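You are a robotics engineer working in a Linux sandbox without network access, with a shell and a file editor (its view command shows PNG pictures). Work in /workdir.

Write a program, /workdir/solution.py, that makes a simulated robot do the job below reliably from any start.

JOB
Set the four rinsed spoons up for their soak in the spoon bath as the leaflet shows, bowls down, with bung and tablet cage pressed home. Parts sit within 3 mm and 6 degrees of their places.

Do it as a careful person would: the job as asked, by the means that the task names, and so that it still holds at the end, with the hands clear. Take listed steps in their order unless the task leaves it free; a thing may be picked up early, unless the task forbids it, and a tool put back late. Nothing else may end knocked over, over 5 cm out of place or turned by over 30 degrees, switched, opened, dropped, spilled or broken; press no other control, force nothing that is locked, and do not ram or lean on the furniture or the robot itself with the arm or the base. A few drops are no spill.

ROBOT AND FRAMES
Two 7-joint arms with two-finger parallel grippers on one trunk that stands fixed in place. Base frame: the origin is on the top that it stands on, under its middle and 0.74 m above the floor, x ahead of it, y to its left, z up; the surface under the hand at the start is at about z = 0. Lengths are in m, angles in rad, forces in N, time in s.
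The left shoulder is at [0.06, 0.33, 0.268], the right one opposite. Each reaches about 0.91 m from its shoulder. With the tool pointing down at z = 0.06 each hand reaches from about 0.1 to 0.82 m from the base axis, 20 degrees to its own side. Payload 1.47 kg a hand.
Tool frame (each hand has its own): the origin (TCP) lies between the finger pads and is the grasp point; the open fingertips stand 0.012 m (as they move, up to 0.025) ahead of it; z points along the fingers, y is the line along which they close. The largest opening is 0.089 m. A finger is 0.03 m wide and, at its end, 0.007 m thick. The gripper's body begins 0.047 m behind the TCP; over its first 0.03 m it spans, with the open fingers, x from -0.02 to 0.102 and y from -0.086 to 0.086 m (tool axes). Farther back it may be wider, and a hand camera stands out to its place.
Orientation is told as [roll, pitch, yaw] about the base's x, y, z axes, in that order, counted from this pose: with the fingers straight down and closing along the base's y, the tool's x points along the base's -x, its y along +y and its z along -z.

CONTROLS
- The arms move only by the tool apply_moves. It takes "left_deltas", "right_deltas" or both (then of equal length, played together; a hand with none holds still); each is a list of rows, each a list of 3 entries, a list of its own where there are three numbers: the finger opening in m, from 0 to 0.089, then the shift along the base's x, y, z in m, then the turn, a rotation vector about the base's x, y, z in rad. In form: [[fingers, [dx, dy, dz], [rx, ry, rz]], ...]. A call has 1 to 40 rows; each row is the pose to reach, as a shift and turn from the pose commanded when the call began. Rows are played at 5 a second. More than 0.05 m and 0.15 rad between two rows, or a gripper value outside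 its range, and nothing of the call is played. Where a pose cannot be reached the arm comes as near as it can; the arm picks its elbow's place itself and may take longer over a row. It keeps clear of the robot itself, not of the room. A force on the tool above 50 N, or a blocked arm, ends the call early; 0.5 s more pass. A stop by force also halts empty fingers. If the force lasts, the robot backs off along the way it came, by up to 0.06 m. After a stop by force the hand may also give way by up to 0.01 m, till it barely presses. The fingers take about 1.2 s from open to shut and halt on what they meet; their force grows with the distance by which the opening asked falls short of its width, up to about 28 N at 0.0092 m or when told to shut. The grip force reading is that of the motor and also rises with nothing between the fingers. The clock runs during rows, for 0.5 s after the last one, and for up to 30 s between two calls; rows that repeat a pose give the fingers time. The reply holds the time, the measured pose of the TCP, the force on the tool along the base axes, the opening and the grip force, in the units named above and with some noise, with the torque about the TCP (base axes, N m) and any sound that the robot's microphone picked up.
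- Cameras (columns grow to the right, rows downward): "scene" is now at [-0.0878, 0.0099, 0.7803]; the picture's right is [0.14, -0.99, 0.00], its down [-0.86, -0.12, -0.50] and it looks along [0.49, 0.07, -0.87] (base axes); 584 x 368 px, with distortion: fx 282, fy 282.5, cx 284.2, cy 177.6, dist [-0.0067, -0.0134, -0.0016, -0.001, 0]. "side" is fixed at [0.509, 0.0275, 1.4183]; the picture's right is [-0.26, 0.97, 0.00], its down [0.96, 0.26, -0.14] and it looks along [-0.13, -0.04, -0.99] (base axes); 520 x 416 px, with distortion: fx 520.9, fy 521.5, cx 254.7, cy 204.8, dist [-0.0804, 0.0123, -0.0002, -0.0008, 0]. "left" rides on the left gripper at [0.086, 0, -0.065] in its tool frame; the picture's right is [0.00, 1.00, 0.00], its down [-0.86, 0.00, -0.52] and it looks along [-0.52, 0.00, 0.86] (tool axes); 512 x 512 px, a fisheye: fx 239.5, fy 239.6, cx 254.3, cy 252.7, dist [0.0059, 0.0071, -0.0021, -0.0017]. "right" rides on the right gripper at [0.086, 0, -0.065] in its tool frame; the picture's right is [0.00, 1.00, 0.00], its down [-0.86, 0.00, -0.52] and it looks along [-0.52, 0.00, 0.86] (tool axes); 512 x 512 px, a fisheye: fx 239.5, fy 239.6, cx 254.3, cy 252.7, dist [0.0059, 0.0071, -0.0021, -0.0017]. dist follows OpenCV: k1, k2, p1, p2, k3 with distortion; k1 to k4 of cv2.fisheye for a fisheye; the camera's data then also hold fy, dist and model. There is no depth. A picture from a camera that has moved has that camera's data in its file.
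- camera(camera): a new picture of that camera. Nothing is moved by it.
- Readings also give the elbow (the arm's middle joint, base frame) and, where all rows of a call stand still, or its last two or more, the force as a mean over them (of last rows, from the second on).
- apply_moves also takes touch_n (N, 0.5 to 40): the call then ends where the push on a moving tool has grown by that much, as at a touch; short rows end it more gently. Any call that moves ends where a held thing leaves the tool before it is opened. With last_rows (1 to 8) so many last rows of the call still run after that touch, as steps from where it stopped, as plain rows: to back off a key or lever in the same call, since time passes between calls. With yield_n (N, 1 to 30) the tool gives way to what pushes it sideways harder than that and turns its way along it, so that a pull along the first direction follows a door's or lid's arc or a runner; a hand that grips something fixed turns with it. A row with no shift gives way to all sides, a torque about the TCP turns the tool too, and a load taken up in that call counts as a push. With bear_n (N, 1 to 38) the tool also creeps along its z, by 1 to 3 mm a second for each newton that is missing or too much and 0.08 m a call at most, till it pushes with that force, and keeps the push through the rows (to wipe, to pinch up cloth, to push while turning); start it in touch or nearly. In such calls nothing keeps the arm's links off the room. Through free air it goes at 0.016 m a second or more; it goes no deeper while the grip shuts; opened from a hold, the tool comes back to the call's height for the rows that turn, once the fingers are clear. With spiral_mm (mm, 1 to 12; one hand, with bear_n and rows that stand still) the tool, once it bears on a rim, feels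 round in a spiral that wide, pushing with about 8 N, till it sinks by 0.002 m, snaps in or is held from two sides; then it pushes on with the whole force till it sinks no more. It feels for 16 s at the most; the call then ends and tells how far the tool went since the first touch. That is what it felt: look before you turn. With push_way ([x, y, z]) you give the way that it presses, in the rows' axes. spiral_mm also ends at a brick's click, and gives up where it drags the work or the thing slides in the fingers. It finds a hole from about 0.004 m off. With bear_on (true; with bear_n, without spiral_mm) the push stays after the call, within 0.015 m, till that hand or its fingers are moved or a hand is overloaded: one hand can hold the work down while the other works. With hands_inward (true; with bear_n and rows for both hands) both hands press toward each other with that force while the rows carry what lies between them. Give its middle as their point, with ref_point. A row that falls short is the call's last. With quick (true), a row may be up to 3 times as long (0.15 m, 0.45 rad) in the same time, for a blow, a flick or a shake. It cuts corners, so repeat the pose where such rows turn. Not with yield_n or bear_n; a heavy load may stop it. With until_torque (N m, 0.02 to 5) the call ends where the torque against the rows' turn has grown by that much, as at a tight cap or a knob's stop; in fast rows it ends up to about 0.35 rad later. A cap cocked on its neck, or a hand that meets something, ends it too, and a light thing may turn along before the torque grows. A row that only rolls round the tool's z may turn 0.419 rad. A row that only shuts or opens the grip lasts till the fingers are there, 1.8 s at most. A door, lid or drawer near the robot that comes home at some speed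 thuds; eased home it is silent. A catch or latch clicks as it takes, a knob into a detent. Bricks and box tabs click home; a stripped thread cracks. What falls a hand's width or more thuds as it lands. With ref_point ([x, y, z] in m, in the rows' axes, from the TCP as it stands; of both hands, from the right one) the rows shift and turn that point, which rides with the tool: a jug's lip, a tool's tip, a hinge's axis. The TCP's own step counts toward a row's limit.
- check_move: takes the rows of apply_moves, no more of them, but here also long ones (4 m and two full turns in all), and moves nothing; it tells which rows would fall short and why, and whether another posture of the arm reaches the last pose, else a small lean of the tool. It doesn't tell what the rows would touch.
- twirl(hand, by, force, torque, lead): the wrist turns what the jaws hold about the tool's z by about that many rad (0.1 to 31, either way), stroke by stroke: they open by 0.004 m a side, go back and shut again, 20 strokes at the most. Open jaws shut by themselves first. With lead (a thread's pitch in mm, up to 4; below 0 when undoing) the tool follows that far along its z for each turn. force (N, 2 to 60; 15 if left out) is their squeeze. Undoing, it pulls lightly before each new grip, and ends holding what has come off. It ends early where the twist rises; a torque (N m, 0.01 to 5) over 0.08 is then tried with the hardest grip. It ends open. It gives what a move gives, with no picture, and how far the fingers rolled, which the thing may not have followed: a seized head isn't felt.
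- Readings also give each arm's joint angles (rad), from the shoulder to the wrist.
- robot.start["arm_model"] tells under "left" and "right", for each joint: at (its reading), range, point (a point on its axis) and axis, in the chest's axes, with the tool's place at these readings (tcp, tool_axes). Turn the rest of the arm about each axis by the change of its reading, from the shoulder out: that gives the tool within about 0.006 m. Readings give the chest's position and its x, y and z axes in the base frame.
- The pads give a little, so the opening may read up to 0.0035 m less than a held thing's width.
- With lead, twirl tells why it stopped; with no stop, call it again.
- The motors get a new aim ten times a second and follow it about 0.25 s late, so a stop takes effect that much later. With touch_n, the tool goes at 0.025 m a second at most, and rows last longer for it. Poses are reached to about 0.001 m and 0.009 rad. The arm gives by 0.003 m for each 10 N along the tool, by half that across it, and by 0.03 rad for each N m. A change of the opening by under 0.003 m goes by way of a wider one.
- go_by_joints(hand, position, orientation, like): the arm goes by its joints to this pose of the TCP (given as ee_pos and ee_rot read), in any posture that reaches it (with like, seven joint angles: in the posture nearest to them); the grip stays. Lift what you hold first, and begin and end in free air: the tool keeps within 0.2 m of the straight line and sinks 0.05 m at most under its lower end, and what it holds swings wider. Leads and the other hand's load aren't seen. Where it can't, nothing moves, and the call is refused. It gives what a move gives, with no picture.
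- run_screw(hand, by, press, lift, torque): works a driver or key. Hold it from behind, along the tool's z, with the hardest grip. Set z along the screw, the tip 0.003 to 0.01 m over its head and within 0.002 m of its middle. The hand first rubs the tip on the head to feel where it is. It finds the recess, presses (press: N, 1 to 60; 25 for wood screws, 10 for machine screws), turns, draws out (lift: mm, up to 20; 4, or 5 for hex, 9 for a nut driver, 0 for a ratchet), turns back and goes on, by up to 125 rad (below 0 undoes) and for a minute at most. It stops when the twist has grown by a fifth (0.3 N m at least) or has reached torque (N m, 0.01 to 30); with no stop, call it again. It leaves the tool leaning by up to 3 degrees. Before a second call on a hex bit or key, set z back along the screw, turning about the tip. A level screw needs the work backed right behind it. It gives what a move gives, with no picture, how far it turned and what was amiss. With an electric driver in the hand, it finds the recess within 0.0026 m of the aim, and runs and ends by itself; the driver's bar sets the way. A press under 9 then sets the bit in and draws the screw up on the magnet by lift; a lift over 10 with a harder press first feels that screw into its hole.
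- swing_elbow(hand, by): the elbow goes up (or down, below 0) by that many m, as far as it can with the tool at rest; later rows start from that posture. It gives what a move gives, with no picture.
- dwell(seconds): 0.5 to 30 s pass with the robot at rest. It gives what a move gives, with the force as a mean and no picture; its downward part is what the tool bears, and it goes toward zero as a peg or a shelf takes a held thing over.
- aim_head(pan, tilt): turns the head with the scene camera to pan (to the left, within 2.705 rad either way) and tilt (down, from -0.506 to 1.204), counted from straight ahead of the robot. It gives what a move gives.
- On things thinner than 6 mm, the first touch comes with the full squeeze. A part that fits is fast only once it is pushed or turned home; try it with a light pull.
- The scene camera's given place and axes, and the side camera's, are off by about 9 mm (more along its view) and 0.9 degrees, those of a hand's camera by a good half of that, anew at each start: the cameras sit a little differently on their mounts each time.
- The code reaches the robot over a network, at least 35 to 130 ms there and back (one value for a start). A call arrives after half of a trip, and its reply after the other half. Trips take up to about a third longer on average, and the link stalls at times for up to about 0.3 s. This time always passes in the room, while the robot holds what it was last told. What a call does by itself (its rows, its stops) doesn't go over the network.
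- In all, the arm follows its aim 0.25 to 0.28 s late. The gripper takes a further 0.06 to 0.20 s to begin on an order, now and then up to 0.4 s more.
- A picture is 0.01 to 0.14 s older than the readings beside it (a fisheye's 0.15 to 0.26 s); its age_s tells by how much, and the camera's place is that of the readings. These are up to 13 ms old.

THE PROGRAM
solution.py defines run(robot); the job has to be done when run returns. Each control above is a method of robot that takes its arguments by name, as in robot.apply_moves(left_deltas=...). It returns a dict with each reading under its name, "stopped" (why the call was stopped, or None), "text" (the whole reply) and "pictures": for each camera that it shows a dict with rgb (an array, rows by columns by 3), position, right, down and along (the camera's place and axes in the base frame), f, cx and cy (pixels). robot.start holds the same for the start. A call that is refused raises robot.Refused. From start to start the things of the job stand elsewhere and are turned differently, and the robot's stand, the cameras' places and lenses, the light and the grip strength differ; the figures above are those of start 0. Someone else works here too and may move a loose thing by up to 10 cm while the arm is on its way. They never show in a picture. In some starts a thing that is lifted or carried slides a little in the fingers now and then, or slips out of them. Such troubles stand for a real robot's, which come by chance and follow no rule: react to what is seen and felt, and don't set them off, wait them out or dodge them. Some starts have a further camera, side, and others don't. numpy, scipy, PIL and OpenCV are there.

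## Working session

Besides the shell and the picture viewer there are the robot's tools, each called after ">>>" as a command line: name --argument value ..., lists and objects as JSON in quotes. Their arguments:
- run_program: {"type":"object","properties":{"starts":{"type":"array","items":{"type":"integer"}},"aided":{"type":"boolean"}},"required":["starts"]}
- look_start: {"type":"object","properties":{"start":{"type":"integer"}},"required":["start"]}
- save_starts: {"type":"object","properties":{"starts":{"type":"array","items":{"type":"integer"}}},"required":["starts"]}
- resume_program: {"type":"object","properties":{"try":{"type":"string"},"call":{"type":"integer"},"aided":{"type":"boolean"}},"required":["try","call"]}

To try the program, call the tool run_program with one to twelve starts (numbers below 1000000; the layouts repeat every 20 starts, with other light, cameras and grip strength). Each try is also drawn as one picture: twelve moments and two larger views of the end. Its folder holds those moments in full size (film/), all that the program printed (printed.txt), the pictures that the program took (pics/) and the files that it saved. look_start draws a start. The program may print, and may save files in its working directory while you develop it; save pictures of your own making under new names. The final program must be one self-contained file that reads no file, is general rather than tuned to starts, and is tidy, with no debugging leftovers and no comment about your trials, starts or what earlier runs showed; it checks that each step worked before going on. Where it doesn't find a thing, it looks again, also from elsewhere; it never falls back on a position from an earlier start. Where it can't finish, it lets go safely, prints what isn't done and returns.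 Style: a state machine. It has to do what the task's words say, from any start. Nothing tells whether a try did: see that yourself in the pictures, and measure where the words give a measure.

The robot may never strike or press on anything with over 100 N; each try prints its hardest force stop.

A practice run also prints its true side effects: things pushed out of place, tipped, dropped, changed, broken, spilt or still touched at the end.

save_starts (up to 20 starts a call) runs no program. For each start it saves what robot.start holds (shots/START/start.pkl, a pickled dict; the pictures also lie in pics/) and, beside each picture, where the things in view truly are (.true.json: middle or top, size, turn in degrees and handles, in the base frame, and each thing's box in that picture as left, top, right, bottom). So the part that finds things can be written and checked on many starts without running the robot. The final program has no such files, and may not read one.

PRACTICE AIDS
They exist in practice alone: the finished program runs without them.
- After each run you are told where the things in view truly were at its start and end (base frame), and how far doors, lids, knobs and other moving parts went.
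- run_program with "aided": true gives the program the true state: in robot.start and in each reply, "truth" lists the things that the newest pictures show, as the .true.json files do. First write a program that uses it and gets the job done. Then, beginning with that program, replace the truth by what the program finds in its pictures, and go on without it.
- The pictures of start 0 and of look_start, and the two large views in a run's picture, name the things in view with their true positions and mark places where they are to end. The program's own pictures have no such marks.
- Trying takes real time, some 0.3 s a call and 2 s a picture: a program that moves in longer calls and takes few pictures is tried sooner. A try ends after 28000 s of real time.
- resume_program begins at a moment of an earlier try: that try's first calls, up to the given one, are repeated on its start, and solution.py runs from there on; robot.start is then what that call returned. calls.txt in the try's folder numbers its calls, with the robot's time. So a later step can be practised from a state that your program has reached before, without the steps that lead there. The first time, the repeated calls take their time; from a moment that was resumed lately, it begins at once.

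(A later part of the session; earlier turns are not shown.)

```bash
cd /workdir; cat src/d_arm.py src/dbg.py; cat W.py
```

```text
# ---------------------------------------------------------------- the arms

WIDE, HIGH = 0.089, 0.28
OPEN_AIR, WALL = 0.48, 0.71  # how far ahead a swing may begin or end, and how far ahead any of the hand may go


def tool_yaw(axes):
    return np.arctan2(-axes[0, 1], axes[1, 1])


def backed(tool, height):
    """The tool drawn back along its fingers, or nearly, until it is that high."""
    way = -tool.axes[:, 2] * [1, 1, 0] / max(-tool.axes[2, 2], 0.8) + Z
    rise = max(height - tool.pos[2], 0)
    return tool + (way * min(rise, 0.12) + Z * max(rise - 0.12, 0))


class Arm:
    """One arm: its readings, its kinematics and its ways to move."""

    def __init__(self, robot, side):
        self.robot, self.side = robot, side
        self.model = {key: np.array(value) for key, value in robot.start["arm_model"][side].items()}
        self.chest = Pose(robot.start["chest position"], np.transpose(robot.start["chest axes"]))
        self.shoulder = self.chest(self.model["point"][0])
        self.outward = np.sign(self.shoulder[1])
        self.mount, self.bias = np.zeros(6), np.zeros(3)
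        self.grip = WIDE
        self.take(robot.start)

    def take(self, reply, aim=None):
        """Notes the readings, and the commanded pose, round which the tool wanders by a millimetre."""
        self.reply = reply
        angles = Rotation.from_euler("xyz", reply[self.side + "_ee_rot"])
        self.tool = Pose(reply[self.side + "_ee_pos"] - self.bias, angles.as_matrix() @ TOOL_DOWN)
        self.aim = aim or self.tool
        self.width = reply[self.side + "_grip_width"]
        self.joints = np.array(reply[self.side + "_joint angles"])
        self.force = np.array(reply.get(self.side + "_mean force", reply[self.side + "_ft_force"]))
        return reply

    def forward(self, joints):
        """The tool's pose at these joint angles, and its Jacobian."""
        link, points, axes = self.chest, [], []
        for point, axis, angle in zip(self.model["point"], self.model["axis"], joints - self.model["at"]):
            points.append(link(point))
            axes.append(link.axes @ axis)
            step = turn(axis * angle)
            link = link * Pose(point - step @ point, step)
        tool = link * Pose(self.model["tcp"], self.model["tool_axes"].T)
        return tool, np.vstack([np.cross(axes, tool.pos - points).T, np.transpose(axes)])

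    def facing(self, pos):
        """The tool's yaw at which the camera points away from the shoulder."""
        return bearing(pos - self.shoulder) + np.pi

    def twist(self, tool):
        return wrap(tool_yaw(tool.axes) - self.facing(tool.pos))

    def posture(self, goal):
        """How strained the arm is at the goal (infinite if out of reach), and its joint angles there."""
        mirror = -self.model["axis"][0][2]
        low, high = self.model["range"].T + np.array([[0.1], [-0.1]])
        best, across = (np.inf, None), 60 * max(0, -self.outward * goal.pos[1] - 0.15) ** 2
        for swivel in (0.0, -0.7, 0.7):
            q = np.array([-mirror * bearing(goal.pos - self.shoulder) - swivel, -0.3, swivel, 2.2, swivel / 2, 1.2, mirror * self.twist(goal)])
            for _ in range(30):
                tool, jacobian = self.forward(q)
                error = np.r_[goal.pos - tool.pos, cv2.Rodrigues(goal.axes @ tool.axes.T)[0].ravel()]
                weight = np.array([0, 0, 1, 0, 1, 0, 0]) + 400.0 * ((q < low) | (q > high))
                wish = np.where(weight > 1, np.clip(q, low, high), 0) - q
                step = np.linalg.solve(1e6 * jacobian.T @ jacobian + np.diag(weight + 2), 1e6 * jacobian.T @ error + weight * wish)
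                q = q + step * min(1.0, 0.4 / np.abs(step).max())
                if np.abs(step).max() < 0.004:
                    break
            if np.linalg.norm(error) < 0.002 and np.maximum(low - q, q - high).max() < 0.06:
                strain = q[2] ** 2 + q[4] ** 2 + 4 * np.maximum([abs(q[6]) - 2.5, 0.9 - q[3], q[3] / 2 - 1.4, -1.1 - q[1], -q[5]], 0).sum()
                best = min(best, (strain + across, q), key=lambda option: option[0])
                if strain < 0.3:
                    break
        return best

    def path(self, start, goal, step):
        """Poses on a straight line, turning the way round that the wrist can go."""
        spin = self.twist(goal) - self.twist(start) + wrap(self.facing(goal.pos) - self.facing(start.pos))
        spin = wrap(spin) if abs(wrap(spin)) < 0.4 else spin
        spin *= np.linalg.norm(start.offset(goal)[3:]) > 0.4
        lean = turn_vector(turn(-spin * Z) @ goal.axes @ start.axes.T)
        count = int(max(np.linalg.norm(goal.pos - start.pos) / step, (abs(spin) + np.linalg.norm(lean)) / 0.12)) + 1
        return [Pose(start.pos + k * (goal.pos - start.pos), turn(k * spin * Z) @ turn(k * lean) @ start.axes)
                for k in np.arange(1, count + 1) / count]

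    def rows(self, poses):
        return {self.side + "_deltas": [[float(self.grip), (pose.pos - self.aim.pos).tolist(),
                                         turn_vector(pose.axes @ self.aim.axes.T).tolist()] for pose in poses]}

    def play(self, poses, **options):
        start, goal = self.aim, poses[-1]
        reply = self.take(self.robot.apply_moves(**self.rows(poses), **options))
        way = goal.pos - start.pos
        if "row's line" in str(reply["stopped"]):
            goal = Pose(start.pos + unit(way) * (unit(way) @ (self.tool.pos - start.pos)), self.tool.axes)
        elif reply["stopped"] or "out of reach" in reply["text"] or not self.at(goal, 10 * MM, 0.08):
            return reply
        lag = goal.offset(self.tool)
        excess = max(0, 1 - 1.5 * MM / (np.linalg.norm(lag[:3]) + 1e-9))
        self.aim = goal.nudged((0.2 * (np.linalg.norm(way) > 5 * MM) + 0.5 * excess) * lag)
        return reply

    def can_reach(self, goal):
        """Whether the robot itself leaves room for the tool at the goal."""
        text = self.robot.check_move(**self.rows([goal]))["text"]
        return "fall short" not in text or "another posture" in text

    def can_follow(self, stops):
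        """Whether the arm can go straight from stop to stop, from its present posture."""
        poses = [pose for a, b in zip([self.aim, *stops], stops) for pose in self.path(a, b, 0.04)]
        return "fall short" not in self.robot.check_move(**self.rows(some(np.array(poses), 40)))["text"]

    def at(self, goal, shift=3 * MM, angle=0.03):
        offset = self.tool.offset(goal)
        return np.linalg.norm(offset[:3]) < shift and np.linalg.norm(offset[3:]) < angle

    def move(self, goal, step=0.03, rest=0, **options):
        """Goes straight to the goal; returns whether it got there unstopped."""
        while True:
            poses = self.path(self.aim, goal, step) + [goal] * rest
            if self.play(poses[:24], **options)["stopped"]:
                return False
            if len(poses) <= 24:
                return self.at(goal, 8 * MM, 0.06)
            if not self.at(poses[23], 8 * MM, 0.06):
                return False

    def fingers(self, opening):
        self.grip = opening
        self.play([self.aim])

    def swing(self, goal):
        """Goes by the joints through free air, well away from the wall; returns whether it got there."""
        start, end = (pose + min(0, OPEN_AIR - pose.pos[0]) * X for pose in (self.aim, goal))
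        _, joints = self.posture(end)
        if joints is None:
            return False
        if not self.at(start, 0.02, 0.1):
            self.move(start)
        try:
            self.take(self.robot.go_by_joints(hand=self.side, position=(end.pos + self.bias).tolist(), like=joints.tolist(),
                                              orientation=Rotation.from_matrix(end.axes @ TOOL_DOWN).as_euler("xyz").tolist()))
        except self.robot.Refused:
            return False
        return self.at(goal, 8 * MM, 0.06) or self.at(end, 8 * MM, 0.06) and self.move(goal)

    def follow(self, stops, step=0.04):
        """Goes straight from stop to stop if the joints allow it; returns whether it got there."""
        return self.can_follow(stops) and all(self.at(stop) or self.move(stop, step) for stop in stops)

    def rise(self):
        """Draws back to above everything on the table."""
        return self.tool.pos[2] > HIGH - 0.03 or self.move(backed(self.aim, HIGH))

    def straighten(self):
        """Points the tool down again, high over the arm's own half of the table."""
        place = np.array([0.38, 0.24 * self.outward, 0.34])
        goal = Pose(place, tool_axes(self.facing(place)))
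        return self.follow([goal]) or self.swing(goal)

    def park(self, aside=0.0):
        rest = Pose([0.30, 0.50 * self.outward, 0.36], tool_axes(1.9 * self.outward))
        if not self.at(rest, 0.02, 0.2):
            if aside:
                self.move(self.aim + aside * self.outward * Y)
            self.rise()
            if not self.swing(rest) and self.straighten():
                self.swing(rest)

    def look(self):
        self.take(self.robot.dwell(seconds=0.5), self.aim)
        picture = self.robot.camera(camera=self.side)["pictures"][self.side]
        return View(picture, self.tool + self.bias, self.width, self.mount).mapped(Pose(-self.bias))

    def viewpoint(self, eye, twist, pitch):
        axes = tool_axes(self.facing(eye) + twist * self.outward, pitch)
        return Pose(eye - axes @ CAMERA_PLACE, axes)


import json, time as _time, traceback, pickle, random as _random
LOG = []
TAG = ['']
JOB = []
DROP = {}
def _j(v):
    if isinstance(v, Pose): return dict(pos=v.pos.tolist(), axes=v.axes.tolist())
    if isinstance(v, np.ndarray): return v.tolist()
    if isinstance(v, (np.floating, np.integer, np.bool_)): return v.item()
    if isinstance(v, (list, tuple)): return [_j(u) for u in v]
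    if isinstance(v, dict): return {k: _j(u) for k, u in v.items()}
    if isinstance(v, (str, int, float, bool)) or v is None: return v
    return getattr(v, 'name', getattr(v, 'side', None))
def note(tag, **k): LOG.append(dict(tag=tag, **_j(k)))
class Spy:
    def __init__(self, robot): self.r, self.start, self.Refused, self.n, self.pic = robot, robot.start, robot.Refused, 0, 0
    def __getattr__(self, name):
        def call(**k):
            self.n += 1; job = JOB[0]; drop = False
            if name == 'apply_moves' and job.held is not None and TAG[0] == 'carry' and job.part.name in DROP and job.arm.side + '_deltas' in k:
                key = job.arm.side + '_deltas'; rows = k[key]; n = DROP[job.part.name]
                if n < len(rows):
                    rows = (rows + rows[-1:])[:n + 2]; drop = True; del DROP[job.part.name]
                    k[key] = [[job.arm.width + 0.01 if i >= n else r[0], r[1], r[2]] for i, r in enumerate(rows)]
                else: DROP[job.part.name] -= len(rows)
            try: r = getattr(self.r, name)(**k)
            except self.Refused as e:
                note('refused', call=name, n=self.n, why=str(e)[:200]); raise
            if drop:
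                self.n += 1; r = self.r.apply_moves(**{key: [[0, [0, 0, 0], [0, 0, 0]]]}); r['stopped'] = 'INJECTED drop'
            if name == 'camera':
                self.pic += 1; a = [a for a in job.arms if a.side == k['camera']][0]
                note(TAG[0], pic=self.pic, n=self.n, side=a.side, pos=a.tool.pos + a.bias, axes=a.tool.axes, w=a.width, truth=r.get('truth', []), mount=a.mount, bias=a.bias)
            elif name == 'check_move': note('check', n=self.n, text=r['text'])
            elif name != 'dwell':
                s = k.get('hand') or ('left' if 'left_deltas' in k else 'right')
                note('call', call=name, n=self.n, side=s, t=r['time'], pos=r[s + '_ee_pos'], rot=r[s + '_ee_rot'], w=r[s + '_grip_width'], F=r[s + '_ft_force'], T=r[s + '_torque'], aim=[a for a in job.arms if a.side == s][0].aim, last=(k.get(s + '_deltas') or [None])[-1], q=r[s + '_joint angles'], stop=r['stopped'], heard=r.get('heard'), goal=k.get('position'), gori=k.get('orientation'),
                     opt={a: b for a, b in k.items() if a in ('touch_n', 'bear_n', 'spiral_mm')}, text=[l for l in r['text'].split('\n') if not l.startswith(('left_', 'right_', 'chest', 'head', 'time', 'truth', 'stopped', 'heard')) and 'joints allow' not in l])
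            return r
        return call
def _state(name):
    f = getattr(Job, name)
    def g(self):
        TAG[0] = name; t = _time.process_time(); T = self.table
        note('state', state=name, name=self.part and self.part.name, n=self.arms[0].robot.n, pose=self.part and self.part.pose, level=self.part and self.part.level, bath=T.bath, held=self.held, seat=self.seat,
             **(dict(poses={p.name: p.pose for p in T.parts}, seated=[p.name for p in T.parts if p.seated]) if name in ('find', 'inspect', 'reach') else {}))
        try: r = f(self)
        except GiveUp as e:
            note('giveup', why=str(e))
            if not SKIP or self.held or name == 'survey': raise
            print('skip', e); self.part.seated = self.part.snaps = True; self.part.pose = Pose([2, 2, 0]); r = self.choose
        note('cpu', state=name, s=_time.process_time() - t)
        if name == 'survey' and len(T.clutter):
            note('parts', poses={p.name: p.pose for p in T.parts}, mounts={a.side: a.mount for a in self.arms}, bias={a.side: a.bias for a in self.arms}, bath=T.bath); np.savez('clutter.npz', clutter=T.clutter.astype(np.float32), fixtures=T.fixtures.astype(np.float32))
        if name == 'choose' and r == self.reach and self.part.name == UNTIL: return self.finish
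        if name == 'release': json.dump(LOG, open('log.json', 'w'))
        return r
    g.__name__ = name; setattr(Job, name, g)
for _n in 'survey choose find reach grip withdraw offer take_over carry align feel insert missed release inspect put_back dropped stop finish'.split(): _state(_n)
def _spy(owner, name, show):
    f = getattr(owner, name) if owner else globals()[name]
    def g(*a, **k):
        r = f(*a, **k); note(name, **show(a, r)); return r
    setattr(owner, name, g) if owner else globals().__setitem__(name, g)
_spy(Job, 'plan', lambda a, r: dict(side=r.arm.side, tool=a[0].part.pose * r.hold, hold=r.hold, opening=r.opening, upright=r.upright, width=r.width, gap=clearance(a[0].part.pose * r.hold, r.opening, a[0].table.obstacles(a[0].part))))
_spy(Table, 'track_bath', lambda a, r: dict(ok=r, bath=a[0].bath))
_spy(None, 'held_pose', lambda a, r: dict(held=a[1], best=r))
_spy(Table, 'judged', lambda a, r: dict(name=a[1].name, found=[(s.quality, s.pose, s.level, s.promise) for s in r[:5]], views=len(a[3])))
_refine = refine
def refine(*a, **k):
    r = _refine(*a, **k)
    if TAG[0] not in ('survey', 'find'): note('refine', name=a[0].name, was=a[1], pose=r[0], score=r[1])
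    return r
def run(robot):
    job = Job(Spy(robot)); JOB.append(job)
    rnd = _random.Random(str(robot.start['left_joint angles']) + str(robot.start['pictures']['left']['cx']) + str(SEED))
    for p in rnd.sample([p for p in job.table.parts if any(w in p.name for w in INJECT)], COUNT): DROP[p.name] = rnd.randint(2, 16)
    try: job.run()
    except Exception: print(traceback.format_exc()[-900:])
    finally: json.dump(LOG, open('log.json', 'w'))
INJECT, COUNT, SEED, SKIP, UNTIL = [], 0, 0, False, None
from U import *
from fake import Fake
def world(d,n=None):
    """Job with the table as it was at the last find/inspect/reach state up to call n"""
    dd=find(d);L=load(dd);m=[u for u in L if u['tag']=='parts'][0]
    j=Job(Fake('data/012_start4',int(d.split('start')[1])%20));T=j.table
    z=np.load(dd+'/clutter.npz');T.clutter=z['clutter'].astype(float);T.fixtures=z['fixtures'].astype(float);T.bath=Pose(**m['bath'])
    for p in T.parts:
        q=m['poses'][p.name];p.origin=p.pose=q and Pose(**q)
    T.overview=[view(t[0],L) for t in triples(L)]
    S=[e for e in L if e['tag']=='state' and 'poses' in e and n is not None and e['n']<=n]
    if S:
        e=S[-1];T.bath=Pose(**e['bath'])
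        for p in T.parts:
            q=e['poses'][p.name];p.pose=q and Pose(**q);p.seated=p.name in e['seated']
            if p.name==e['name']: j.part=p;p.level=e['level']
    return j,T,L
```

```bash
cd /workdir; cat src/a_geometry.py src/b_vision.py src/c_search.py | head -c 29500
```

```text
"""Sets four spoons up in the spoon bath, with bung, tablet, cage, combs and weight bar."""
import copy
import heapq
import itertools
from dataclasses import dataclass, field, replace

import cv2
import numpy as np
from scipy.optimize import least_squares
from scipy.spatial import cKDTree
from scipy.spatial.transform import Rotation

# ---------------------------------------------------------------- geometry

MM = 0.001
X, Y, Z = np.eye(3)
TOOL_DOWN = np.diag([-1.0, 1.0, -1.0])


def unit(vectors):
    return vectors / (np.linalg.norm(vectors, axis=-1, keepdims=True) + 1e-12)


def wrap(angle):
    return (angle + np.pi) % (2 * np.pi) - np.pi


def turn(vector):
    return cv2.Rodrigues(np.asarray(vector, float))[0]


def turn_vector(matrix):
    return Rotation.from_matrix(matrix).as_rotvec()


def heading(yaw):
    return np.array([np.cos(yaw), np.sin(yaw), 0.0])


def bearing(vector):
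    return np.arctan2(vector[1], vector[0])


class Pose:
    """A rigid placement: pose(points) maps points, a * b chains, ~a inverts."""

    def __init__(self, pos=(0, 0, 0), axes=np.eye(3)):
        self.pos, self.axes = np.array(pos, float), np.array(axes, float)

    def __call__(self, points):
        return np.asarray(points) @ self.axes.T + self.pos

    def __mul__(self, other):
        return Pose(self(other.pos), self.axes @ other.axes)

    def __invert__(self):
        return Pose(-self.pos @ self.axes, self.axes.T)

    def __add__(self, shift):
        return Pose(self.pos + shift, self.axes)

    def back(self, distance):
        """Drawn back against its own z."""
        return self + -distance * self.axes[:, 2]

    def nudged(self, step):
        """Shifted by step[:3] and turned by step[3:], both in its own axes."""
        return self * Pose(step[:3], turn(step[3:]))

    def offset(self, other):
        """The step that nudges this pose onto the other."""
        return np.r_[(other.pos - self.pos) @ self.axes, turn_vector(self.axes.T @ other.axes)]


def tool_axes(yaw, pitch=0.0):
    return turn(yaw * Z) @ turn(pitch * Y) @ TOOL_DOWN


class Shape:
    """A solid made of lofts (stacks of rings, in mm), as triangles and samples of its convex edges."""

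    def __init__(self, *lofts, spacing=2.5 * MM):
        triangles, edges = [], []
        for rings in lofts:
            caps = rings[[0, -1]].mean(1, keepdims=True) + 0 * rings[:1]
            rings = np.concatenate([caps[:1], rings, caps[1:]]) * MM
            a, d = rings[:-1], rings[1:]
            b, c = np.roll(a, -1, 1), np.roll(d, -1, 1)
            normals = unit(np.cross(c - a, d - b))
            triangles += [np.stack(t, 2).reshape(-1, 3, 3) for t in ((a[1:], b[1:], c[1:]), (a[:-1], c[:-1], d[:-1]))]
            edges.append(np.stack([a[1:], b[1:], normals[1:], normals[:-1]], 2).reshape(-1, 4, 3))
            edges.append(np.stack([a, d, np.roll(normals, 1, 1), normals], 2).reshape(-1, 4, 3))
        self.triangles = np.concatenate(triangles)
        start, end, left, right = np.concatenate(edges).transpose(1, 0, 2)
        convex = np.sum(np.cross(left, right) * unit(end - start), 1) > 0.02
        counts = np.ceil(np.linalg.norm(end - start, axis=1) / spacing - 0.3).astype(int) * convex
        index = np.repeat(np.arange(len(counts)), counts)
        along = np.concatenate([(np.arange(n) + 0.5) / n for n in counts if n])[:, None]
        self.points = start[index] + along * (end - start)[index]
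        self.tangents = unit(end - start)[index]
        self.faces = np.stack([left[index], right[index]])
        self.sharp = np.sum(left * right, 1)[index] < 0.8
        random = np.random.default_rng(0)
        area = np.linalg.norm(np.cross(*(self.triangles[:, 1:] - self.triangles[:, :1]).transpose(1, 0, 2)), axis=1)
        chosen = self.triangles[random.choice(len(area), 400, p=area / area.sum())]
        self.skin = np.einsum("nk,nkd->nd", random.dirichlet([2, 2, 2], 400), chosen)
        self.cloud, self.middle = np.r_[self.points, self.skin], (self.points.min(0) + self.points.max(0)) / 2
        self.tree = cKDTree(self.cloud)

    def across(self, direction):
        """The same solid with only those edges that run roughly in this direction."""
        shape, keep = copy.copy(self), np.abs(self.tangents @ direction) > 0.8
        shape.points, shape.tangents, shape.faces, shape.sharp = self.points[keep], self.tangents[keep], self.faces[:, keep], self.sharp[keep]
        return shape

    def hides(self, eye, points):
        """Which points lie behind the solid as seen from the eye, all in its own frame."""
        corners = self.triangles - eye
        normal = np.cross(corners[:, 1] - corners[:, 0], corners[:, 2] - corners[:, 0])
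        depth = np.sum(normal * corners[:, 0], 1)
        corners, normal, depth = corners[depth < 0], normal[depth < 0], depth[depth < 0]
        rays = points - eye - 1.5 * MM * unit(points - eye)
        hit = rays @ normal.T < depth
        for i in range(3):
            hit &= rays @ np.cross(corners[:, i - 1], corners[:, i]).T < 0
        return hit.any(1)

    def outline(self, eye):
        """Indices of the edge samples that show from the eye."""
        facing = np.sum(self.faces * (eye - self.points), 2) > 0
        index = np.flatnonzero((facing[0] != facing[1]) | (facing[0] & self.sharp))
        return index[~self.hides(eye, self.points[index])]


def lathe(profile, centre=(0, 0), sides=28):
    """Loft round an upright axis from (radius, height) pairs."""
    circle = [heading(a) for a in np.arange(sides) * 2 * np.pi / sides]
    return np.array([[r * c + [*centre, z] for c in circle] for r, z in profile])


def beam(sections):
    """Loft along x from (x, width, bottom, top) sections."""
    return np.array([[[x, -w / 2, low], [x, w / 2, low], [x, w / 2, high], [x, -w / 2, high]]
                     for x, w, low, high in sections], float)


def tray(profile, half, corner):
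    """Loft round a rounded rectangle from (outset, height) pairs."""
    angles = np.radians([q + a for q in (0, 90, 180, 270) for a in (0, 30, 60, 90)])
    centres = np.repeat([[1, 1, 0], [-1, 1, 0], [-1, -1, 0], [1, -1, 0]], 4, 0) * [half[0] - corner, half[1] - corner, 0]
    return np.array([[c + (corner + out) * heading(a) + z * Z for c, a in zip(centres, angles)] for out, z in profile])


def comb(gap):
    flank = [(-gap / 2 - 4.8, 34), (-gap / 2, 25), (-gap / 2 + 0.01, 20)]
    notch = flank + [(-x, z) for x, z in flank[::-1]]
    top = [(-101, 34)] + [(middle + x, z) for middle in (-70.5, -23.5, 23.5, 70.5) for x, z in notch] + [(101, 34)]
    return Shape(beam([(x, 4.8, 0, z) for x, z in top]))


BUNG = Shape(lathe([(10.5, 0), (10.5, 4.5), (13.6, 4.51), (13.6, 6), (7.6, 6.01), (7.6, 16.7)]))
TABLET = Shape(lathe([(11.0, 0.2), (11.0, 12.6)]))
CAGE = Shape(lathe([(16, 15), (16, 0.3), (18.3, 0.3), (18.3, 17)], sides=36))
BAR = Shape(beam([(x, 7.3, 0, z) for x, z in ((-101, 9.3), (-19.4, 9.3), (-19.39, 37.7), (19.39, 37.7), (19.4, 9.3), (101, 9.3))]))
SPOON = Shape(beam([(x, w, 1.7, 3.8) for x, w in ((-94.7, 20.8), (-50, 18.4), (-43, 9.7), (44, 8.9), (58, 22.6))]),
              lathe([(20.2, 1)] + [(20.2 * np.cos(a), 2.8 + 20 * np.sin(a)) for a in np.arange(0, 1.5, 0.28)], (74.9, 0)))
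DRAIN, RING = (50.4, 9.05), (-48.1, -16.05)
MARKS = lathe([(10.85, 10.6), (10.85, 10.7)], DRAIN), lathe([(14.8, 6.1), (14.8, 6.2)], RING)
WALLS = tray([(2.5, 0), (2.5, 49), (7.2, 49.01), (7.2, 52), (0, 52), (0, 6)], (102.5, 104.5), 3)
FLOOR_MARKS, BATH, MARKED_BATH = Shape(*MARKS), Shape(WALLS, spacing=5 * MM), Shape(WALLS, *MARKS, spacing=3.5 * MM)
GUIDES = np.array([[x, y + side, top] for x in (-100, -96, 96, 100) for y, top in ((34, 46), (-16, 50), (-66, 46)) for side in (-7, 0, 7)]) * MM
SPOON_RAILS = np.array([[x, y, 1] for x in (-68, -64, -60, 33, 37, 41) for y in range(-27, 28, 3)]) * MM
COMB_RACK = np.array([[x, y, 10 * (abs(x) > 56)] for x in np.linspace(-72, 72, 31) for y in range(-56, 57, 4)]) * MM
COMB_RAILS = COMB_RACK[np.abs(COMB_RACK[:, 1]) < 21 * MM]
FLOOR, HALF_LENGTH, HALF_BATH = 6 * MM, 101 * MM, 102.5 * MM


# ---------------------------------------------------------------- pictures

CAMERA_PLACE = np.array([0.086, 0.0, -0.065])
BODY_ROW = 410
FINGER_PROFILE = [(0, 7, 13), (35, 11, 15), (42, 17, 15), (58, 33, 15), (72, 42, 15)]
OPPONENT = np.array([[1 / 3, 1 / 3, 1 / 3], [1, -1, 0], [-0.5, -0.5, 1]], np.float32)


def tip_reach(opening):
    """How far the fingertips stand ahead of the TCP."""
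    return np.sqrt(0.055 ** 2 - (opening / 2 - 0.0089) ** 2) - 0.0298


class View:
    """A hand camera's picture; it shares its arm's correction of the camera's mount."""

    def __init__(self, picture, tool, opening, mount):
        self.lens = {key: picture[key] for key in ("f", "fy", "cx", "cy", "dist")}
        u, _, vt = np.linalg.svd(np.array([picture[key] for key in ("right", "down", "along")]).T)
        self.nominal = Pose(picture["position"], u @ vt)
        self.tool, self.opening, self.mount = tool, opening, mount
        self.rgb = np.asarray(picture["rgb"], np.uint8)
        self.usable = self.clear_of_gripper()
        colours = self.rgb[self.usable][::7] + 4.0
        tint = colours / colours.mean(1, keepdims=True)
        neutral = np.abs(tint - np.median(tint, 0)).max(1) < 0.06
        self.grey = np.median(tint[neutral], 0) * np.median(colours[neutral])

    @property
    def camera(self):
        return self.nominal.nudged(self.mount)

    def pixels(self, points, camera=None):
        x, y, z = np.moveaxis((~(camera or self.camera))(points), -1, 0)
        radius = np.hypot(x, y) + 1e-12
        angle = np.arctan2(radius, z)
        scale = angle * np.polyval([*self.lens["dist"][::-1], 1], np.minimum(angle, 1.4) ** 2) / radius
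        return np.stack([self.lens["f"] * scale * x + self.lens["cx"], self.lens["fy"] * scale * y + self.lens["cy"]], -1)

    def clear_of_gripper(self):
        mask = cv2.circle(np.zeros(self.rgb.shape[:2], np.uint8), (256, 256), 270, 1, -1)
        for side, pair in itertools.product((1, -1), zip(FINGER_PROFILE, FINGER_PROFILE[1:])):
            corners = [[x * MM, side * (self.opening / 2 + y * MM), tip_reach(self.opening) - up * MM]
                       for up, out, half in pair for y in (0, out) for x in (-half, half)]
            cv2.fillConvexPoly(mask, cv2.convexHull(self.pixels(self.tool(corners)).round().astype(np.int32)), 0)
        mask[BODY_ROW:] = 0
        return cv2.erode(mask, np.ones((5, 5)), borderValue=0) > 0

    def sees(self, pixels):
        cols, rows = np.moveaxis(np.clip(pixels.round().astype(int), 0, np.array(self.usable.shape[::-1]) - 1), -1, 0)
        return self.usable[rows, cols]

    def shows(self, points):
        """Which points are in the picture and not behind the gripper."""
        pixels = self.pixels(points)
        between_fingers = np.abs((~self.tool)(points)[:, 1]) < self.opening / 2 + MM
        return self.sees(pixels) | (between_fingers & (pixels[:, 1] > 3) & (pixels[:, 1] < BODY_ROW))

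    def mapped(self, change):
        """The same view with its camera and tool carried over into another frame."""
        view = copy.copy(self)
        view.nominal, view.tool = change * self.nominal, change * self.tool
        return view

    def colours(self, pixels):
        """Brightness, red-green and blue-yellow at a grid of pixels, relative to the picture's grey."""
        image = ((self.rgb + np.float32(4)) / self.grey.astype(np.float32)) @ OPPONENT.T
        return cv2.remap(image, pixels.astype(np.float32), None, cv2.INTER_LINEAR)

    def edges(self, points, tangents, reach):
        """For each edge sample: the nearby edge pixel, the normal there and a weight from 0 to 1."""
        pixels = self.pixels(points)
        along = self.pixels(points + 0.1 * MM * tangents) - pixels
        length = np.linalg.norm(along, axis=1) * np.linalg.norm(points - self.camera.pos, axis=1) / (0.1 * MM * self.lens["f"])
        along = unit(along)
        normals = along @ [[0, 1], [-1, 0]]
        steps = np.arange(-reach - 2.5, reach + 2.6, 0.5)
        grid = pixels[:, None, None] + np.array([-1.2, 0, 1.2])[:, None, None] * along[:, None, None] \
            + steps[:, None] * normals[:, None, None]
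        strips = self.colours(grid.reshape(len(points), -1, 2)).reshape(*grid.shape[:3], 3)
        profile = strips.mean(1)
        across = np.linalg.norm(cv2.filter2D(profile, -1, np.array([[-1, -2, -3, -2, 0, 2, 3, 2, 1]]) / 18), axis=2)
        sideways = np.linalg.norm(strips[:, 2] - strips[:, 0], axis=2) / 2.4
        contrast = across / (profile[..., 0] + 0.25)
        clear = contrast ** 2 / (contrast ** 2 + 0.02 ** 2) / (1 + (sideways / (0.5 * across + 1e-6)) ** 2)
        before, middle, after = across[:, 4:-6], across[:, 5:-5], across[:, 6:-4]
        peak = (middle >= before) & (middle > after)
        shift = steps[5:-5] + 0.25 * (before - after) / np.minimum(before - 2 * middle + after, -1e-9)
        weight = clear[:, 5:-5] * peak
        best = np.argmax(weight * middle ** 0.3 * np.exp(-(steps[5:-5] / reach) ** 2), 1)
        shift, weight = (a[np.arange(len(best)), best] for a in (shift * peak, weight))
        return pixels + shift[:, None] * normals, normals, weight * (length > 0.3)


def fit(shape, pose, views, spread, reaches=(3, 2, 1.5, 1.5), screens=(), mount=None):
    """Moves the pose, within its spread (six standard deviations), onto the edges in the views.

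    Screens are (shape, pose) pairs that may hide it. A given mount is corrected too, in place.
    Returns the pose and the share of its outline that the pictures confirm.
    """
    prior, shown = pose, []
    for view in views:
        eye = view.camera.pos
        index = shape.outline((~pose)(eye))
        index = index[view.shows(pose(shape.points[index]))]
        for other, place in screens:
            index = index[~other.hides((~place)(eye), (~place * pose)(shape.points[index]))]
        if len(index) > 2:
            shown.append((view, shape.points[index], shape.tangents[index]))
    if not shown:
        return pose, 0.0
    stiffness = np.r_[1 / np.asarray(spread) ** 2, [] if mount is None else [1 / 0.01 ** 2] * 6]
    for reach in reaches:
        errors, slopes, weights = [], [], []
        for view, points, tangents in shown:
            found, normals, weight = view.edges(pose(points), tangents @ pose.axes.T, reach)
            pixels = view.pixels(pose(points))
            slope = np.stack([np.sum((view.pixels(pose(points) + 1e-6 * a) - pixels) * normals, 1) for a in np.eye(3)], 1) / 1e-6
            blocks = [(points, slope @ pose.axes)]
            if mount is not None:
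                blocks.append(((~view.camera * pose)(points), -slope @ view.camera.axes))
            slopes.append(np.hstack([m for arm, push in blocks for m in (push, np.cross(arm, push))]))
            errors.append(np.sum((found - pixels) * normals, 1))
            weights.append(weight)
        errors, slopes, weights = map(np.concatenate, (errors, slopes, weights))
        drift = np.r_[prior.offset(pose), [] if mount is None else mount]
        step = np.zeros(len(drift))
        for _ in range(6):
            trust = weights / (1 + ((errors - slopes @ step) / (reach / 3)) ** 2)
            step = np.linalg.solve(slopes.T @ (slopes * trust[:, None]) + np.diag(stiffness),
                                   slopes.T @ (trust * errors) - stiffness * drift)
        pose = pose.nudged(step[:6])
        if mount is not None:
            mount += step[6:]
    confirmed = weights * np.exp(-(errors - slopes @ step) ** 2)
    lengthwise = np.concatenate([np.abs(tangents[:, 0]) > 0.95 for _, _, tangents in shown])
    shares = [confirmed[group].sum() / (group.sum() + 3) for group in (lengthwise, ~lengthwise) if group.sum() > 5]
    return pose, np.prod(shares) ** (1 / len(shares)) if shares else 0.0


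# ---------------------------------------------------------------- finding things

CELL = 2.5 * MM


def some(items, count):
    """At most that many of the items, evenly spread."""
    return items[np.linspace(0, len(items) - 1, min(count, len(items))).astype(int)]


def tone(colours):
    """Log brightness and two hues from a view's colours."""
    light = np.maximum(colours[..., :1], 0.02)
    return np.concatenate([np.log(light + 0.03), colours[..., 1:] / (light + 0.15)], -1)


def likeness(tones, colour):
    """1 where the tones lie between the colour's two limits, falling to 0 outside."""
    low, high = np.array(colour, np.float32)
    outside = np.maximum(low - tones, 0) + np.maximum(tones - high, 0)
    return np.exp(-np.sum((outside / np.array([0.3, 0.1, 0.1], np.float32)) ** 2, -1))


class Overhead:
    """A view redrawn as if its camera looked straight down."""
    HALF, FOCUS = 260, 190

    def __init__(self, view):
        self.eye = view.camera.pos
        u, v = np.mgrid[-self.HALF:self.HALF, -self.HALF:self.HALF][::-1] / self.FOCUS
        pixels = view.pixels(self.eye + np.dstack([u, v, -np.ones_like(u)]))
        self.tones = tone(view.colours(pixels))
        self.valid = cv2.erode(view.sees(pixels).astype(np.float32), np.ones((3, 3)))
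        self.trust = self.valid / (1 + (u ** 2 + v ** 2) ** 3).astype(np.float32)

    def features(self, blur):
        """Edge direction (as a doubled angle), tones and ones, all weighted by trust."""
        gx, gy = (cv2.Sobel(self.tones, -1, *order, scale=1 / 8) for order in ((1, 0), (0, 1)))
        xx, xy, yy = (np.sum(a * b, 2) for a, b in ((gx, gx), (gx, gy), (gy, gy)))
        edges = cv2.GaussianBlur(np.dstack([xx - yy, 2 * xy]) / (xx + yy + 0.025 ** 2)[..., None], (0, 0), blur)
        return np.dstack([edges, self.tones, np.ones_like(xx)]) * self.trust[..., None]

    def onto(self, image, corner, size, height):
        """The image laid on a level grid at that height."""
        scale = self.FOCUS / (self.eye[2] - height)
        warp = np.c_[np.eye(2) * CELL * scale, self.HALF + (corner - self.eye[:2]) * scale]
        return cv2.warpAffine(image, warp, size, flags=cv2.INTER_LINEAR | cv2.WARP_INVERSE_MAP)


class Chart:
    """What several views agree on, level by level, over a rectangle of the table."""
    LEVEL, BORDER = 4 * MM, 66

    def __init__(self, views, low, high, blur=0.7):
        self.low = np.array(low[:2], float)
        self.size = ((np.array(high[:2]) - self.low) / CELL).astype(int) + 1
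        self.layers = [(sheet, sheet.features(blur)) for sheet in map(Overhead, views)]
        self.levels = {}

    def level(self, index):
        if index not in self.levels:
            total = sum(sheet.onto(image, self.low - self.BORDER * CELL, (self.size + 2 * self.BORDER).tolist(), index * self.LEVEL)
                        for sheet, image in self.layers)
            count = total[..., 5:]
            self.levels[index] = (total[..., :2] / (count + 0.15 * len(self.layers) ** 0.5)).transpose(2, 0, 1).copy(), \
                total[..., 2:5] / (count + 1e-3)
        return self.levels[index]

    def search(self, shape, colour, attitudes, yaws, count):
        """The best places, apart from each other, for the shape in any of the attitudes and yaws."""
        best, choice = np.zeros(self.size[::-1], np.float32), np.zeros(self.size[::-1], int)
        poses, alike = [], {}
        for attitude in attitudes:
            eye = (~attitude)([1e-3, 2e-3, 10])
            index = shape.outline(eye)
            index = index[np.hypot(*(shape.tangents[index] @ attitude.axes.T)[:, :2].T) > 0.7]
            lengthwise = np.abs(shape.tangents[index, 0]) > 0.95
            index = np.r_[some(index[lengthwise], 28), some(index[~lengthwise], 16)]
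            skin = shape.skin[~shape.hides(eye, shape.skin)][:12 if colour else 0]
            for yaw in yaws:
                pose = Pose(axes=turn(yaw * Z)) * attitude
                doubled = 2 * bearing(pose.axes @ shape.tangents[index].T)
                score = np.zeros_like(best)
                for (level, window), angle in zip(self.windows(pose(shape.points[index])), doubled):
                    for layer, weight in zip(self.level(level)[0], (np.cos(angle), np.sin(angle))):
                        cv2.scaleAdd(layer[window], -weight / len(index), score, score)
                if colour:
                    match = np.zeros_like(best)
                    for level, window in self.windows(pose(skin)):
                        if level not in alike:
                            alike[level] = likeness(self.level(level)[1], colour)
                        match += alike[level][window]
                    score *= 0.2 + 0.8 * match / len(skin)
                choice[score > best] = len(poses)
                np.maximum(best, score, out=best)
                poses.append(pose)
        rows, cols = np.nonzero((best == cv2.dilate(best, np.ones((7, 7)))) & (best > 0))
        return [(poses[choice[rows[i], cols[i]]] + [*(self.low + CELL * np.array([cols[i], rows[i]])), 0], best[rows[i], cols[i]])
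                for i in np.argsort(-best[rows, cols])[:count]]

    def windows(self, points):
        for col, row, level in (points / [CELL, CELL, self.LEVEL] + [self.BORDER, self.BORDER, 0]).round().astype(int):
            yield level, np.s_[row:row + self.size[1], col:col + self.size[0]]


def find_bath(views, low, high, rough=False):
    """The bath's pose, up to a quarter turn, and its score; rough allows for an uncorrected mount."""
    places = Chart(views, low, high, blur=2).search(BATH, None, [Pose()], np.radians(np.arange(0, 90, 2)), 2)
    spread = [0.01, 0.01, 0.01, 0.01, 0.01, 0.05] if rough else [0.01, 0.01, 0.001, 0.001, 0.001, 0.05]
    fits = [fit(BATH, pose.nudged([0, 0, 0, 0, 0, yaw]), views, spread, (8, 5, 3, 2)) for pose, _ in places for yaw in (0, np.pi / 2)]
    return max(fits, key=lambda found: found[1], default=(None, 0.0))


def nearest_turn(pose, like):
    """The quarter turn of the pose that is nearest to the other."""
    return pose.nudged([0, 0, 0, 0, 0, np.round(pose.offset(like)[5] / (np.pi / 2)) * np.pi / 2])


def calibrate(views, guess):
    """Corrects the mount that the views share from the empty bath; returns the bath's pose and score."""
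    mount, corners = views[0].mount, np.array([[-105, -105, 52], [105, -105, 52], [105, 105, 52], [-105, 105, 52]]) * MM
    sightings = [(view, *find_bath([view], guess.pos - 0.06, guess.pos + 0.06, rough=True)) for view in views]
    sightings = [(view.nominal, ~view.camera * nearest_turn(pose, guess)) for view, pose, score in sightings if score > 0.5]
    if len(sightings) < 3:
        return guess, 0.0

    def misfit(steps):
        places = [(camera.nudged(steps[:6]) * seen)(corners) for camera, seen in sightings]
        return np.r_[np.ravel(places - (guess + steps[6:9]).nudged([0, 0, 0, 0, 0, steps[9]])(corners)) / (2 * MM),
                     steps[:6] / 0.01, (guess.pos[2] + steps[8]) / MM]

    guess = Pose(guess.pos, turn(bearing(guess.axes[:, 0]) * Z))
    steps = least_squares(misfit, np.zeros(10), loss="soft_l1", x_scale=0.01).x
    mount[:] = steps[:6]

    def drain_light(pose):
        spots = [(view, view.pixels(pose([[*DRAIN, 8]] * np.array(MM)))) for view in views]
        return np.median([view.colours(spot[None])[0, 0, 0] for view, spot in spots if view.sees(spot)[0]] or [9])

    pose = min(((guess + steps[6:9]).nudged([0, 0, 0, 0, 0, steps[9] + n * np.pi / 2]) for n in range(4)), key=drain_light)
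    pose, marks = fit(FLOOR_MARKS, pose + -pose.pos[2] * Z, views, [0.01, 0.01, 2e-4, 2e-4, 2e-4, 0.1], (8, 6, 4, 3), mount=mount)
    pose, rim = fit(BATH, pose, views, [0.01, 0.01, 0.002, 0.002, 0.002, 0.1], (4, 3, 2, 1.5, 1.5), mount=mount)
    return pose, min(marks, rim)


def relief(views):
    """Points on whatever stands on the table, by stereo between level views a few centimetres apart."""
    first, *others = sheets = [Overhead(view) for view in views]
    images = [s.tones - cv2.GaussianBlur(s.tones, (0, 0), 4) for s in sheets]
    size, top = first.valid.shape, first.eye[2]
    nearness = np.arange(1 / (top + 0.03), 1 / 0.09, 0.09)
    heights = top - 1 / nearness
    costs = np.zeros((len(heights), *size), np.float16)
    for cost, height in zip(costs, heights):
        errors = []
        for sheet, image in zip(others, images[1:]):
            scale = (top - height) / (sheet.eye[2] - height)
            warp = np.c_[np.eye(2) * scale, first.HALF * (1 - scale) + (first.eye - sheet.eye)[:2] * first.FOCUS / (sheet.eye[2] - height)]
            moved, valid = (cv2.warpAffine(a, warp, size, flags=cv2.INTER_LINEAR | cv2.WARP_INVERSE_MAP) for a in (image, sheet.valid))
            gap, power = (cv2.blur(cv2.transform(a, np.ones((1, 3))), (7, 7)) for a in ((moved - images[0]) ** 2, moved ** 2 + images[0] ** 2))
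            errors.append(np.where(valid > 0.99, (gap + 0.0005) / (power + 0.0005), 1))
        cost[:] = np.mean(errors, 0)
    slope = np.hypot(*(cv2.Sobel(first.tones[..., 0], -1, *order, scale=1 / 8) for order in ((1, 0), (0, 1))))
    rows, cols = np.nonzero((slope > 0.03) & (first.valid > 0))
    costs = costs[:, rows, cols]
    best = costs[1:-1].argmin(0) + 1
    below, least, above = (costs[best + step, np.arange(len(best))].astype(float) for step in (-1, 0, 1))
    rival = np.where(np.abs(np.arange(len(heights))[:, None] - best) > 3, costs, 1).min(0)
    index = best + np.clip((below - above) / (2 * np.maximum(below - 2 * least + above, 1e-4)), -0.5, 0.5)
    rays = np.c_[(cols - first.HALF) / first.FOCUS, (rows - first.HALF) / first.FOCUS, -np.ones(len(rows))]
    points = first.eye + rays / np.interp(index, np.arange(len(heights)), nearness)[:, None]
    points = points[(least < 0.2) & (rival > 2 * least + 0.1) & (points[:, 2] > 8 * MM)]
    return points[cKDTree(points).query_ball_point(points, 8 * MM, return_length=True) > 12]


def confirmed(clouds):
    """The stereo points that a second cloud bears out, and the others that lie in a large patch."""
    points = np.concatenate(clouds)
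    twice = np.sum([cKDTree(cloud).query(points, distance_upper_bound=12 * MM)[0] < 1 for cloud in clouds], 0) > 1
    patch = np.concatenate([cKDTree(cloud).query_ball_point(cloud, 0.03, return_length=True) for cloud in clouds])
    return points[twice], points[~twice & (patch * (1 - points[:, 2] / 0.35) ** 2 > 60)]
```

```bash
cd /workdir; cat tmp_probe.py; cat t_tight.py; cat t_rank.py; cat q.py; cat fake.py; cat ed.py; ls data | tail -30
```

```text
def run(robot):
    L, R = Arm(robot, 'left'), Arm(robot, 'right')
    def truth(arm, name):
        r = robot.camera(camera='scene'); r2 = robot.camera(camera=arm.side)
        ts = [t for t in r['truth'] + r2['truth'] if t['name'] == name]
        return ts[0] if ts else None
    def show(t): return t and (t['centre'], t['yaw'], t['tilt'], t['foot_top_z'])
    def drag(arm, name, point, top, yaw, shift, force=4, step=0.004):
        arm.grip = 0.0
        tool = Pose([*point[:2], top], tool_axes(yaw)).back(tip_reach(0))
        arm.rise(); arm.swing(tool + 0.2 * Z); arm.move(tool + 0.02 * Z)
        before = truth(arm, name)
        arm.move(tool + -3 * MM * Z, 0.0015, touch_n=2); z0 = arm.tool.pos[2] - tool.pos[2]; t0 = arm.reply['time']
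        arm.move(arm.aim + shift, step, bear_n=force)
        print(name, 'touch %.1f' % (z0 * 1000), 'end z %.1f' % ((arm.tool.pos[2] - tool.pos[2]) * 1000), 'F', arm.force, arm.reply['stopped'], 'dt %.1f' % (arm.reply['time'] - t0), 'moved', (arm.tool.pos - tool.pos).round(3))
        arm.move(arm.aim + 0.12 * Z)
        after = truth(arm, name); print('   ', show(before), '->', show(after))
        return after
    L.park()
    t = drag(R, 'sterilising tablet', [0.472, -0.097], 0.0126, np.pi, np.array([0, -0.06, 0]))
    drag(R, 'sterilising tablet', np.array(t['centre']) + [0.019, 0, 0], 0.0126, np.pi, np.array([0.0, 0.06, 0]), 2)
    t = drag(R, 'drain bung', [0.194 - 0.002, -0.128 + 0.012], 0.0167, -np.pi / 2, np.array([-0.03, 0.005, 0]))
    # lay a spoon on the table
    R.rise(); R.grip = 0.026; tool = Pose([0.2965, -0.207, 0.023], tool_axes(np.pi)).back(tip_reach(0.009))
    R.swing(tool + 0.2 * Z); R.move(tool + 0.03 * Z); R.move(tool, 0.004, touch_n=4); R.fingers(0); R.move(R.aim + 0.08 * Z)
    R.move(Pose([0.47, -0.25, R.aim.pos[2]], tool_axes(-np.pi / 2))); R.move(R.aim + -0.105 * Z, 0.005, touch_n=3); R.fingers(0.03); R.move(R.aim + 0.15 * Z)
    t = truth(R, 'white dosing spoon'); print(show(t))
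    ax = heading(np.radians(t['yaw']))
    t = drag(R, 'white dosing spoon', np.array(t['centre']) + 0.0 * ax, 0.003, np.pi, 0.06 * ax)
    ax = heading(np.radians(t['yaw']))
    t = drag(R, 'white dosing spoon', np.array(t['centre']) + 0.075 * ax, 0.022, np.pi, -0.06 * ax)
    ax = heading(np.radians(t['yaw']))
    t = drag(R, 'white dosing spoon', np.array(t['centre']) + 0.02 * ax, 0.003, np.pi, np.array([0.04, 0, 0]))
    R.park()
    t = drag(L, 'tablet cage', [0.474, 0.195], 0.017, np.pi, np.array([0.03, 0.09, 0]))
    L.rise(); L.grip = 0.026; tool = Pose([0.284, 0.18, 0.02], tool_axes(np.pi)).back(tip_reach(0.005))
    L.swing(tool + 0.2 * Z); L.move(tool + 0.03 * Z); L.move(tool, 0.004, touch_n=4); L.fingers(0); L.move(L.aim + 0.08 * Z)
    L.move(Pose([0.47, 0.12, L.aim.pos[2]], tool_axes(np.pi / 2))); L.move(Pose(L.aim.pos - 0.07 * Z, turn(0.6 * Y) @ L.aim.axes), 0.005, touch_n=3); L.fingers(0.07); L.move(L.aim + 0.15 * Z)
    t = truth(L, 'blue comb'); print(show(t))
    t = drag(L, 'blue comb', t['centre'], 0.005, np.pi, np.array([0, -0.05, 0]))
    t = drag(L, 'blue comb', np.array(t['centre']) + [0, 0.07, 0], 0.005, np.pi, np.array([0.03, 0, 0]))
from W import *
rng=np.random.default_rng(0)
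def bestgap(p,ob,xs,asides):
    q=replace(p,holds=[(x,tips,w) for x in xs for tips,w in sorted({h[1:] for h in p.holds})])
    G=sorted(upright_grasps(q,0,24),key=lambda g:g.cost);b=-99
    for g in G:
        for s in (asides if g.opening-g.width<.011 else (0,)):
            b=max(b,1000*clearance((p.pose*g.hold).nudged([0,s*MM,0,0,0,0]),g.opening,ob))
            if b>3: return b
    return b
R={}
for run in ('026_start77','026_start67','026_start65','026_start72','026_start75'):
    j,T,L=world(run,101)
    for p,r in zip(T.parts[:3],(13.6,11,18.3)):
        ob=T.obstacles(p);tree=cKDTree(ob[:,:2]);home=p.pose;n=0
        while n<40:
            c=np.array([rng.uniform(.14,.56),rng.uniform(-.42,.42),0]);d=tree.query(c[:2])[0]*1000-r
            if not 0<d<20 or T.in_bath(Pose(c)): continue
            n+=1;p.pose=Pose(c);o=around(ob,c,.17)
            a=bestgap(p,o,(0,-7,7),(0,))
            res=[a]*4 if a>3 else [a,bestgap(p,o,(0,-7,7),(0,-2.5,2.5)),bestgap(p,o,(0,-7,7,-11,11),(0,)),bestgap(p,o,(0,-7,7,-11,11),(0,-2.5,2.5))]
            R.setdefault(p.name,[]).append(res)
            if a<1.5: print(run,p.name,(c*1000).round(),round(d),np.round(res,1),flush=True)
        p.pose=home
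for k,v in R.items(): print(k,(np.array(v)<1.5).mean(0),(np.array(v)<0).mean(0))
from lv import *
import S
parts={p.name:p for p in S.list_parts()}
def mid(name,p): return np.array(p['axes'])@parts[name].shape.middle+p['pos']
def like(name,p,lv):
    if lv: return 1.
    a=np.array(p['axes']);r=abs(np.degrees(np.arctan2(a[2,1],a[2,2]))) if not parts[name].round else tilt(p)
    return .9 if min(abs(r-x) for x in (0,90,119,180))<14 else .75
n=0
for d in sorted(glob.glob('data/02[0-9]_*')):
    try: L=load(d)
    except: continue
    truth=None
    for i,e in enumerate(L):
        if 'pic' in e and e.get('truth'):
            ts=[t for t in e['truth'] if t['name']==NAMES.get(e['part'])]
            if ts: truth=ts
        if e['tag']=='judged' and e['part'] and e['found'] and e['views']>3:
            name=e['name'];F=e['found'];m0=mid(name,F[0][1])
            same=[f for f in F if np.linalg.norm((mid(name,f[1])-m0)[:2])<.012]
            alt=max(same,key=lambda f:f[0]/f[3]*like(name,f[1],f[2]));n+=1
            if np.array(alt[1]['axes'])[:,2]@np.array(F[0][1]['axes'])[:,2]<.9:
                t=truth and min(truth,key=lambda t:np.linalg.norm(np.array(t['centre'])-m0))
                nxt=[u['state'] for u in L[i:i+150] if u['tag']=='state'][1:4]
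                print(d[5:],name,f"old t{tilt(F[0][1]):.0f} s{F[0][0]/F[0][3]:.2f} p{F[0][3]:.2f} | new t{tilt(alt[1]):.0f} s{alt[0]/alt[3]:.2f} p{alt[3]:.2f} | truth",t and (t['tilt'],round(1000*np.linalg.norm((np.array(t['centre'])-m0)[:2]))),nxt)
print(n)
from lv import *
import re,io,contextlib
for a in sys.argv[1:]:
    b=io.StringIO()
    with contextlib.redirect_stdout(b): brief(load(find(a)))
    print('#',a)
    for l in b.getvalue().split('\n'):
        if not l or l.startswith('None@0: survey') and len(l)<16: continue
        m=re.fullmatch(r'.*@\d+: reach\(\w p-?0.0 x-?\d+ g\d+\) \S+ \S+ grip carry align\[([^]]*)\] (?:feel )?insert( <snap>)? release (\S+)( finish)?',l)
        if m and np.abs(np.array(m[1].split(),float)).max()<2 and float(m[3])>.3: continue
        print(l[:520])
"""offline stand-in: kinematic robot that replays the pictures of a recorded survey"""
from T import *
import S
class Fake:
    class Refused(Exception): pass
    def __init__(s,d,start):
        s.start=pickle.load(open(f'shots/{start}/start.pkl','rb'));s.state={k:v for k,v in s.start.items() if k.startswith(('left','right'))};s.P=pics(d);s.i=0
    def r(s): return dict(s.state,stopped=None,time=0,text='')
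    def go_by_joints(s,hand,position,orientation,like):
        s.state[hand+'_ee_pos']=position;s.state[hand+'_ee_rot']=orientation;return s.r()
    def apply_moves(s,**k):
        for h in('left','right'):
            if h+'_deltas' in k:
                g,d,r=k[h+'_deltas'][-1];s.state[h+'_ee_pos']=(np.array(s.state[h+'_ee_pos'])+d).tolist();s.state[h+'_grip_width']=g
                s.state[h+'_ee_rot']=(Rotation.from_rotvec(r)*Rotation.from_euler('xyz',s.state[h+'_ee_rot'])).as_euler('xyz').tolist()
        return s.r()
    def dwell(s,seconds): return s.r()
    def check_move(s,**k): return dict(text='ok')
    def camera(s,camera):
        e=s.P[s.i];s.i+=1;c=json.load(open(e['file'][:-4]+'.json'));c['rgb']=cv2.imread(e['file'])[:,:,::-1];return dict(pictures={camera:c})
if __name__=='__main__':
    f=Fake(sys.argv[1],sys.argv[2]);j=Job(f);t=time.time();j.survey();print('survey',time.time()-t,len(j.clutter))
    for p in j.parts:
        j.part=p;t=time.time();g=j.plan();tool=p.pose*g.hold;t1=time.time()
        j.travel(g.arm,tool.nudged([0,0,-.11,0,0,0]))
        print(p.name,p.pose.pos*1000,g.arm.side,'yaw %.2f pitch %.2f'%(tool_yaw(tool.axes),np.arcsin(tool.axes[2,0])),g.hold.pos*1000,g.opening,'gap %.1f'%(1000*clearance(tool,g.opening,j.obstacles())),'%.1f %.1f'%(t1-t,time.time()-t1))
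        print('    seats',[(round(c,1),round(1000*clearance(q*g.hold,g.width+RELEASE_GAP,j.obstacles()),1)) for c,q in j.best_seats(g.arm,g.hold,g.width,j.obstacles())])
        j.grasp=g;j.held=~g.hold;t=time.time();fp=j.free_places();print('    free',(fp[0]*j.held).pos*1000,round(time.time()-t,1));j.held=None
        p.pose=p.seats(j.bath)[0];p.seated=True
def sub(f,a,b,n=1):
    p='/workdir/src/'+f+'.py';s=open(p).read();assert s.count(a)==n,(f,a[:60],s.count(a));open(p,'w').write(s.replace(a,b))
022_start38
022_start40
022_start41
022_start42
022_start46
022_start48
022_start49
022_start55
023_start0
024_start0
025_start36
025_start42
025_start46
025_start60
025_start61
025_start63
026_start64
026_start65
026_start67
026_start68
026_start69
026_start70
026_start71
026_start72
026_start73
026_start74
026_start75
026_start77
check.json
check2.json
```

```bash
cd /workdir; cp -r src old7; cat S.py | head; python3 t_rank.py 2>&1 | grep -E "comb|bar|^[0-9]+$"
```

```text
"""Sets four spoons up in the spoon bath, with bung, tablet, cage, combs and weight bar."""
import copy
import heapq
import itertools
from dataclasses import dataclass, field, replace

import cv2
import numpy as np
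from scipy.optimize import least_squares
from scipy.spatial import cKDTree
020_start3 blue comb old t86 s0.14 p3.08 | new t120 s0.17 p1.99 | truth (118, 1) ['reach']
020_start3 blue comb old t86 s0.13 p3.10 | new t120 s0.17 p1.99 | truth (118, 2) ['reach', 'grip', 'withdraw']
020_start3 blue comb old t67 s0.17 p2.07 | new t119 s0.17 p1.99 | truth (118, 2) ['reach', 'choose', 'reach']
020_start3 blue comb old t106 s0.13 p2.83 | new t91 s0.14 p1.94 | truth (118, 1) ['reach', 'choose', 'reach']
026_start65 blue comb old t180 s0.44 p3.24 | new t0 s0.47 p2.16 | truth None ['reach', 'grip', 'offer']
253
```

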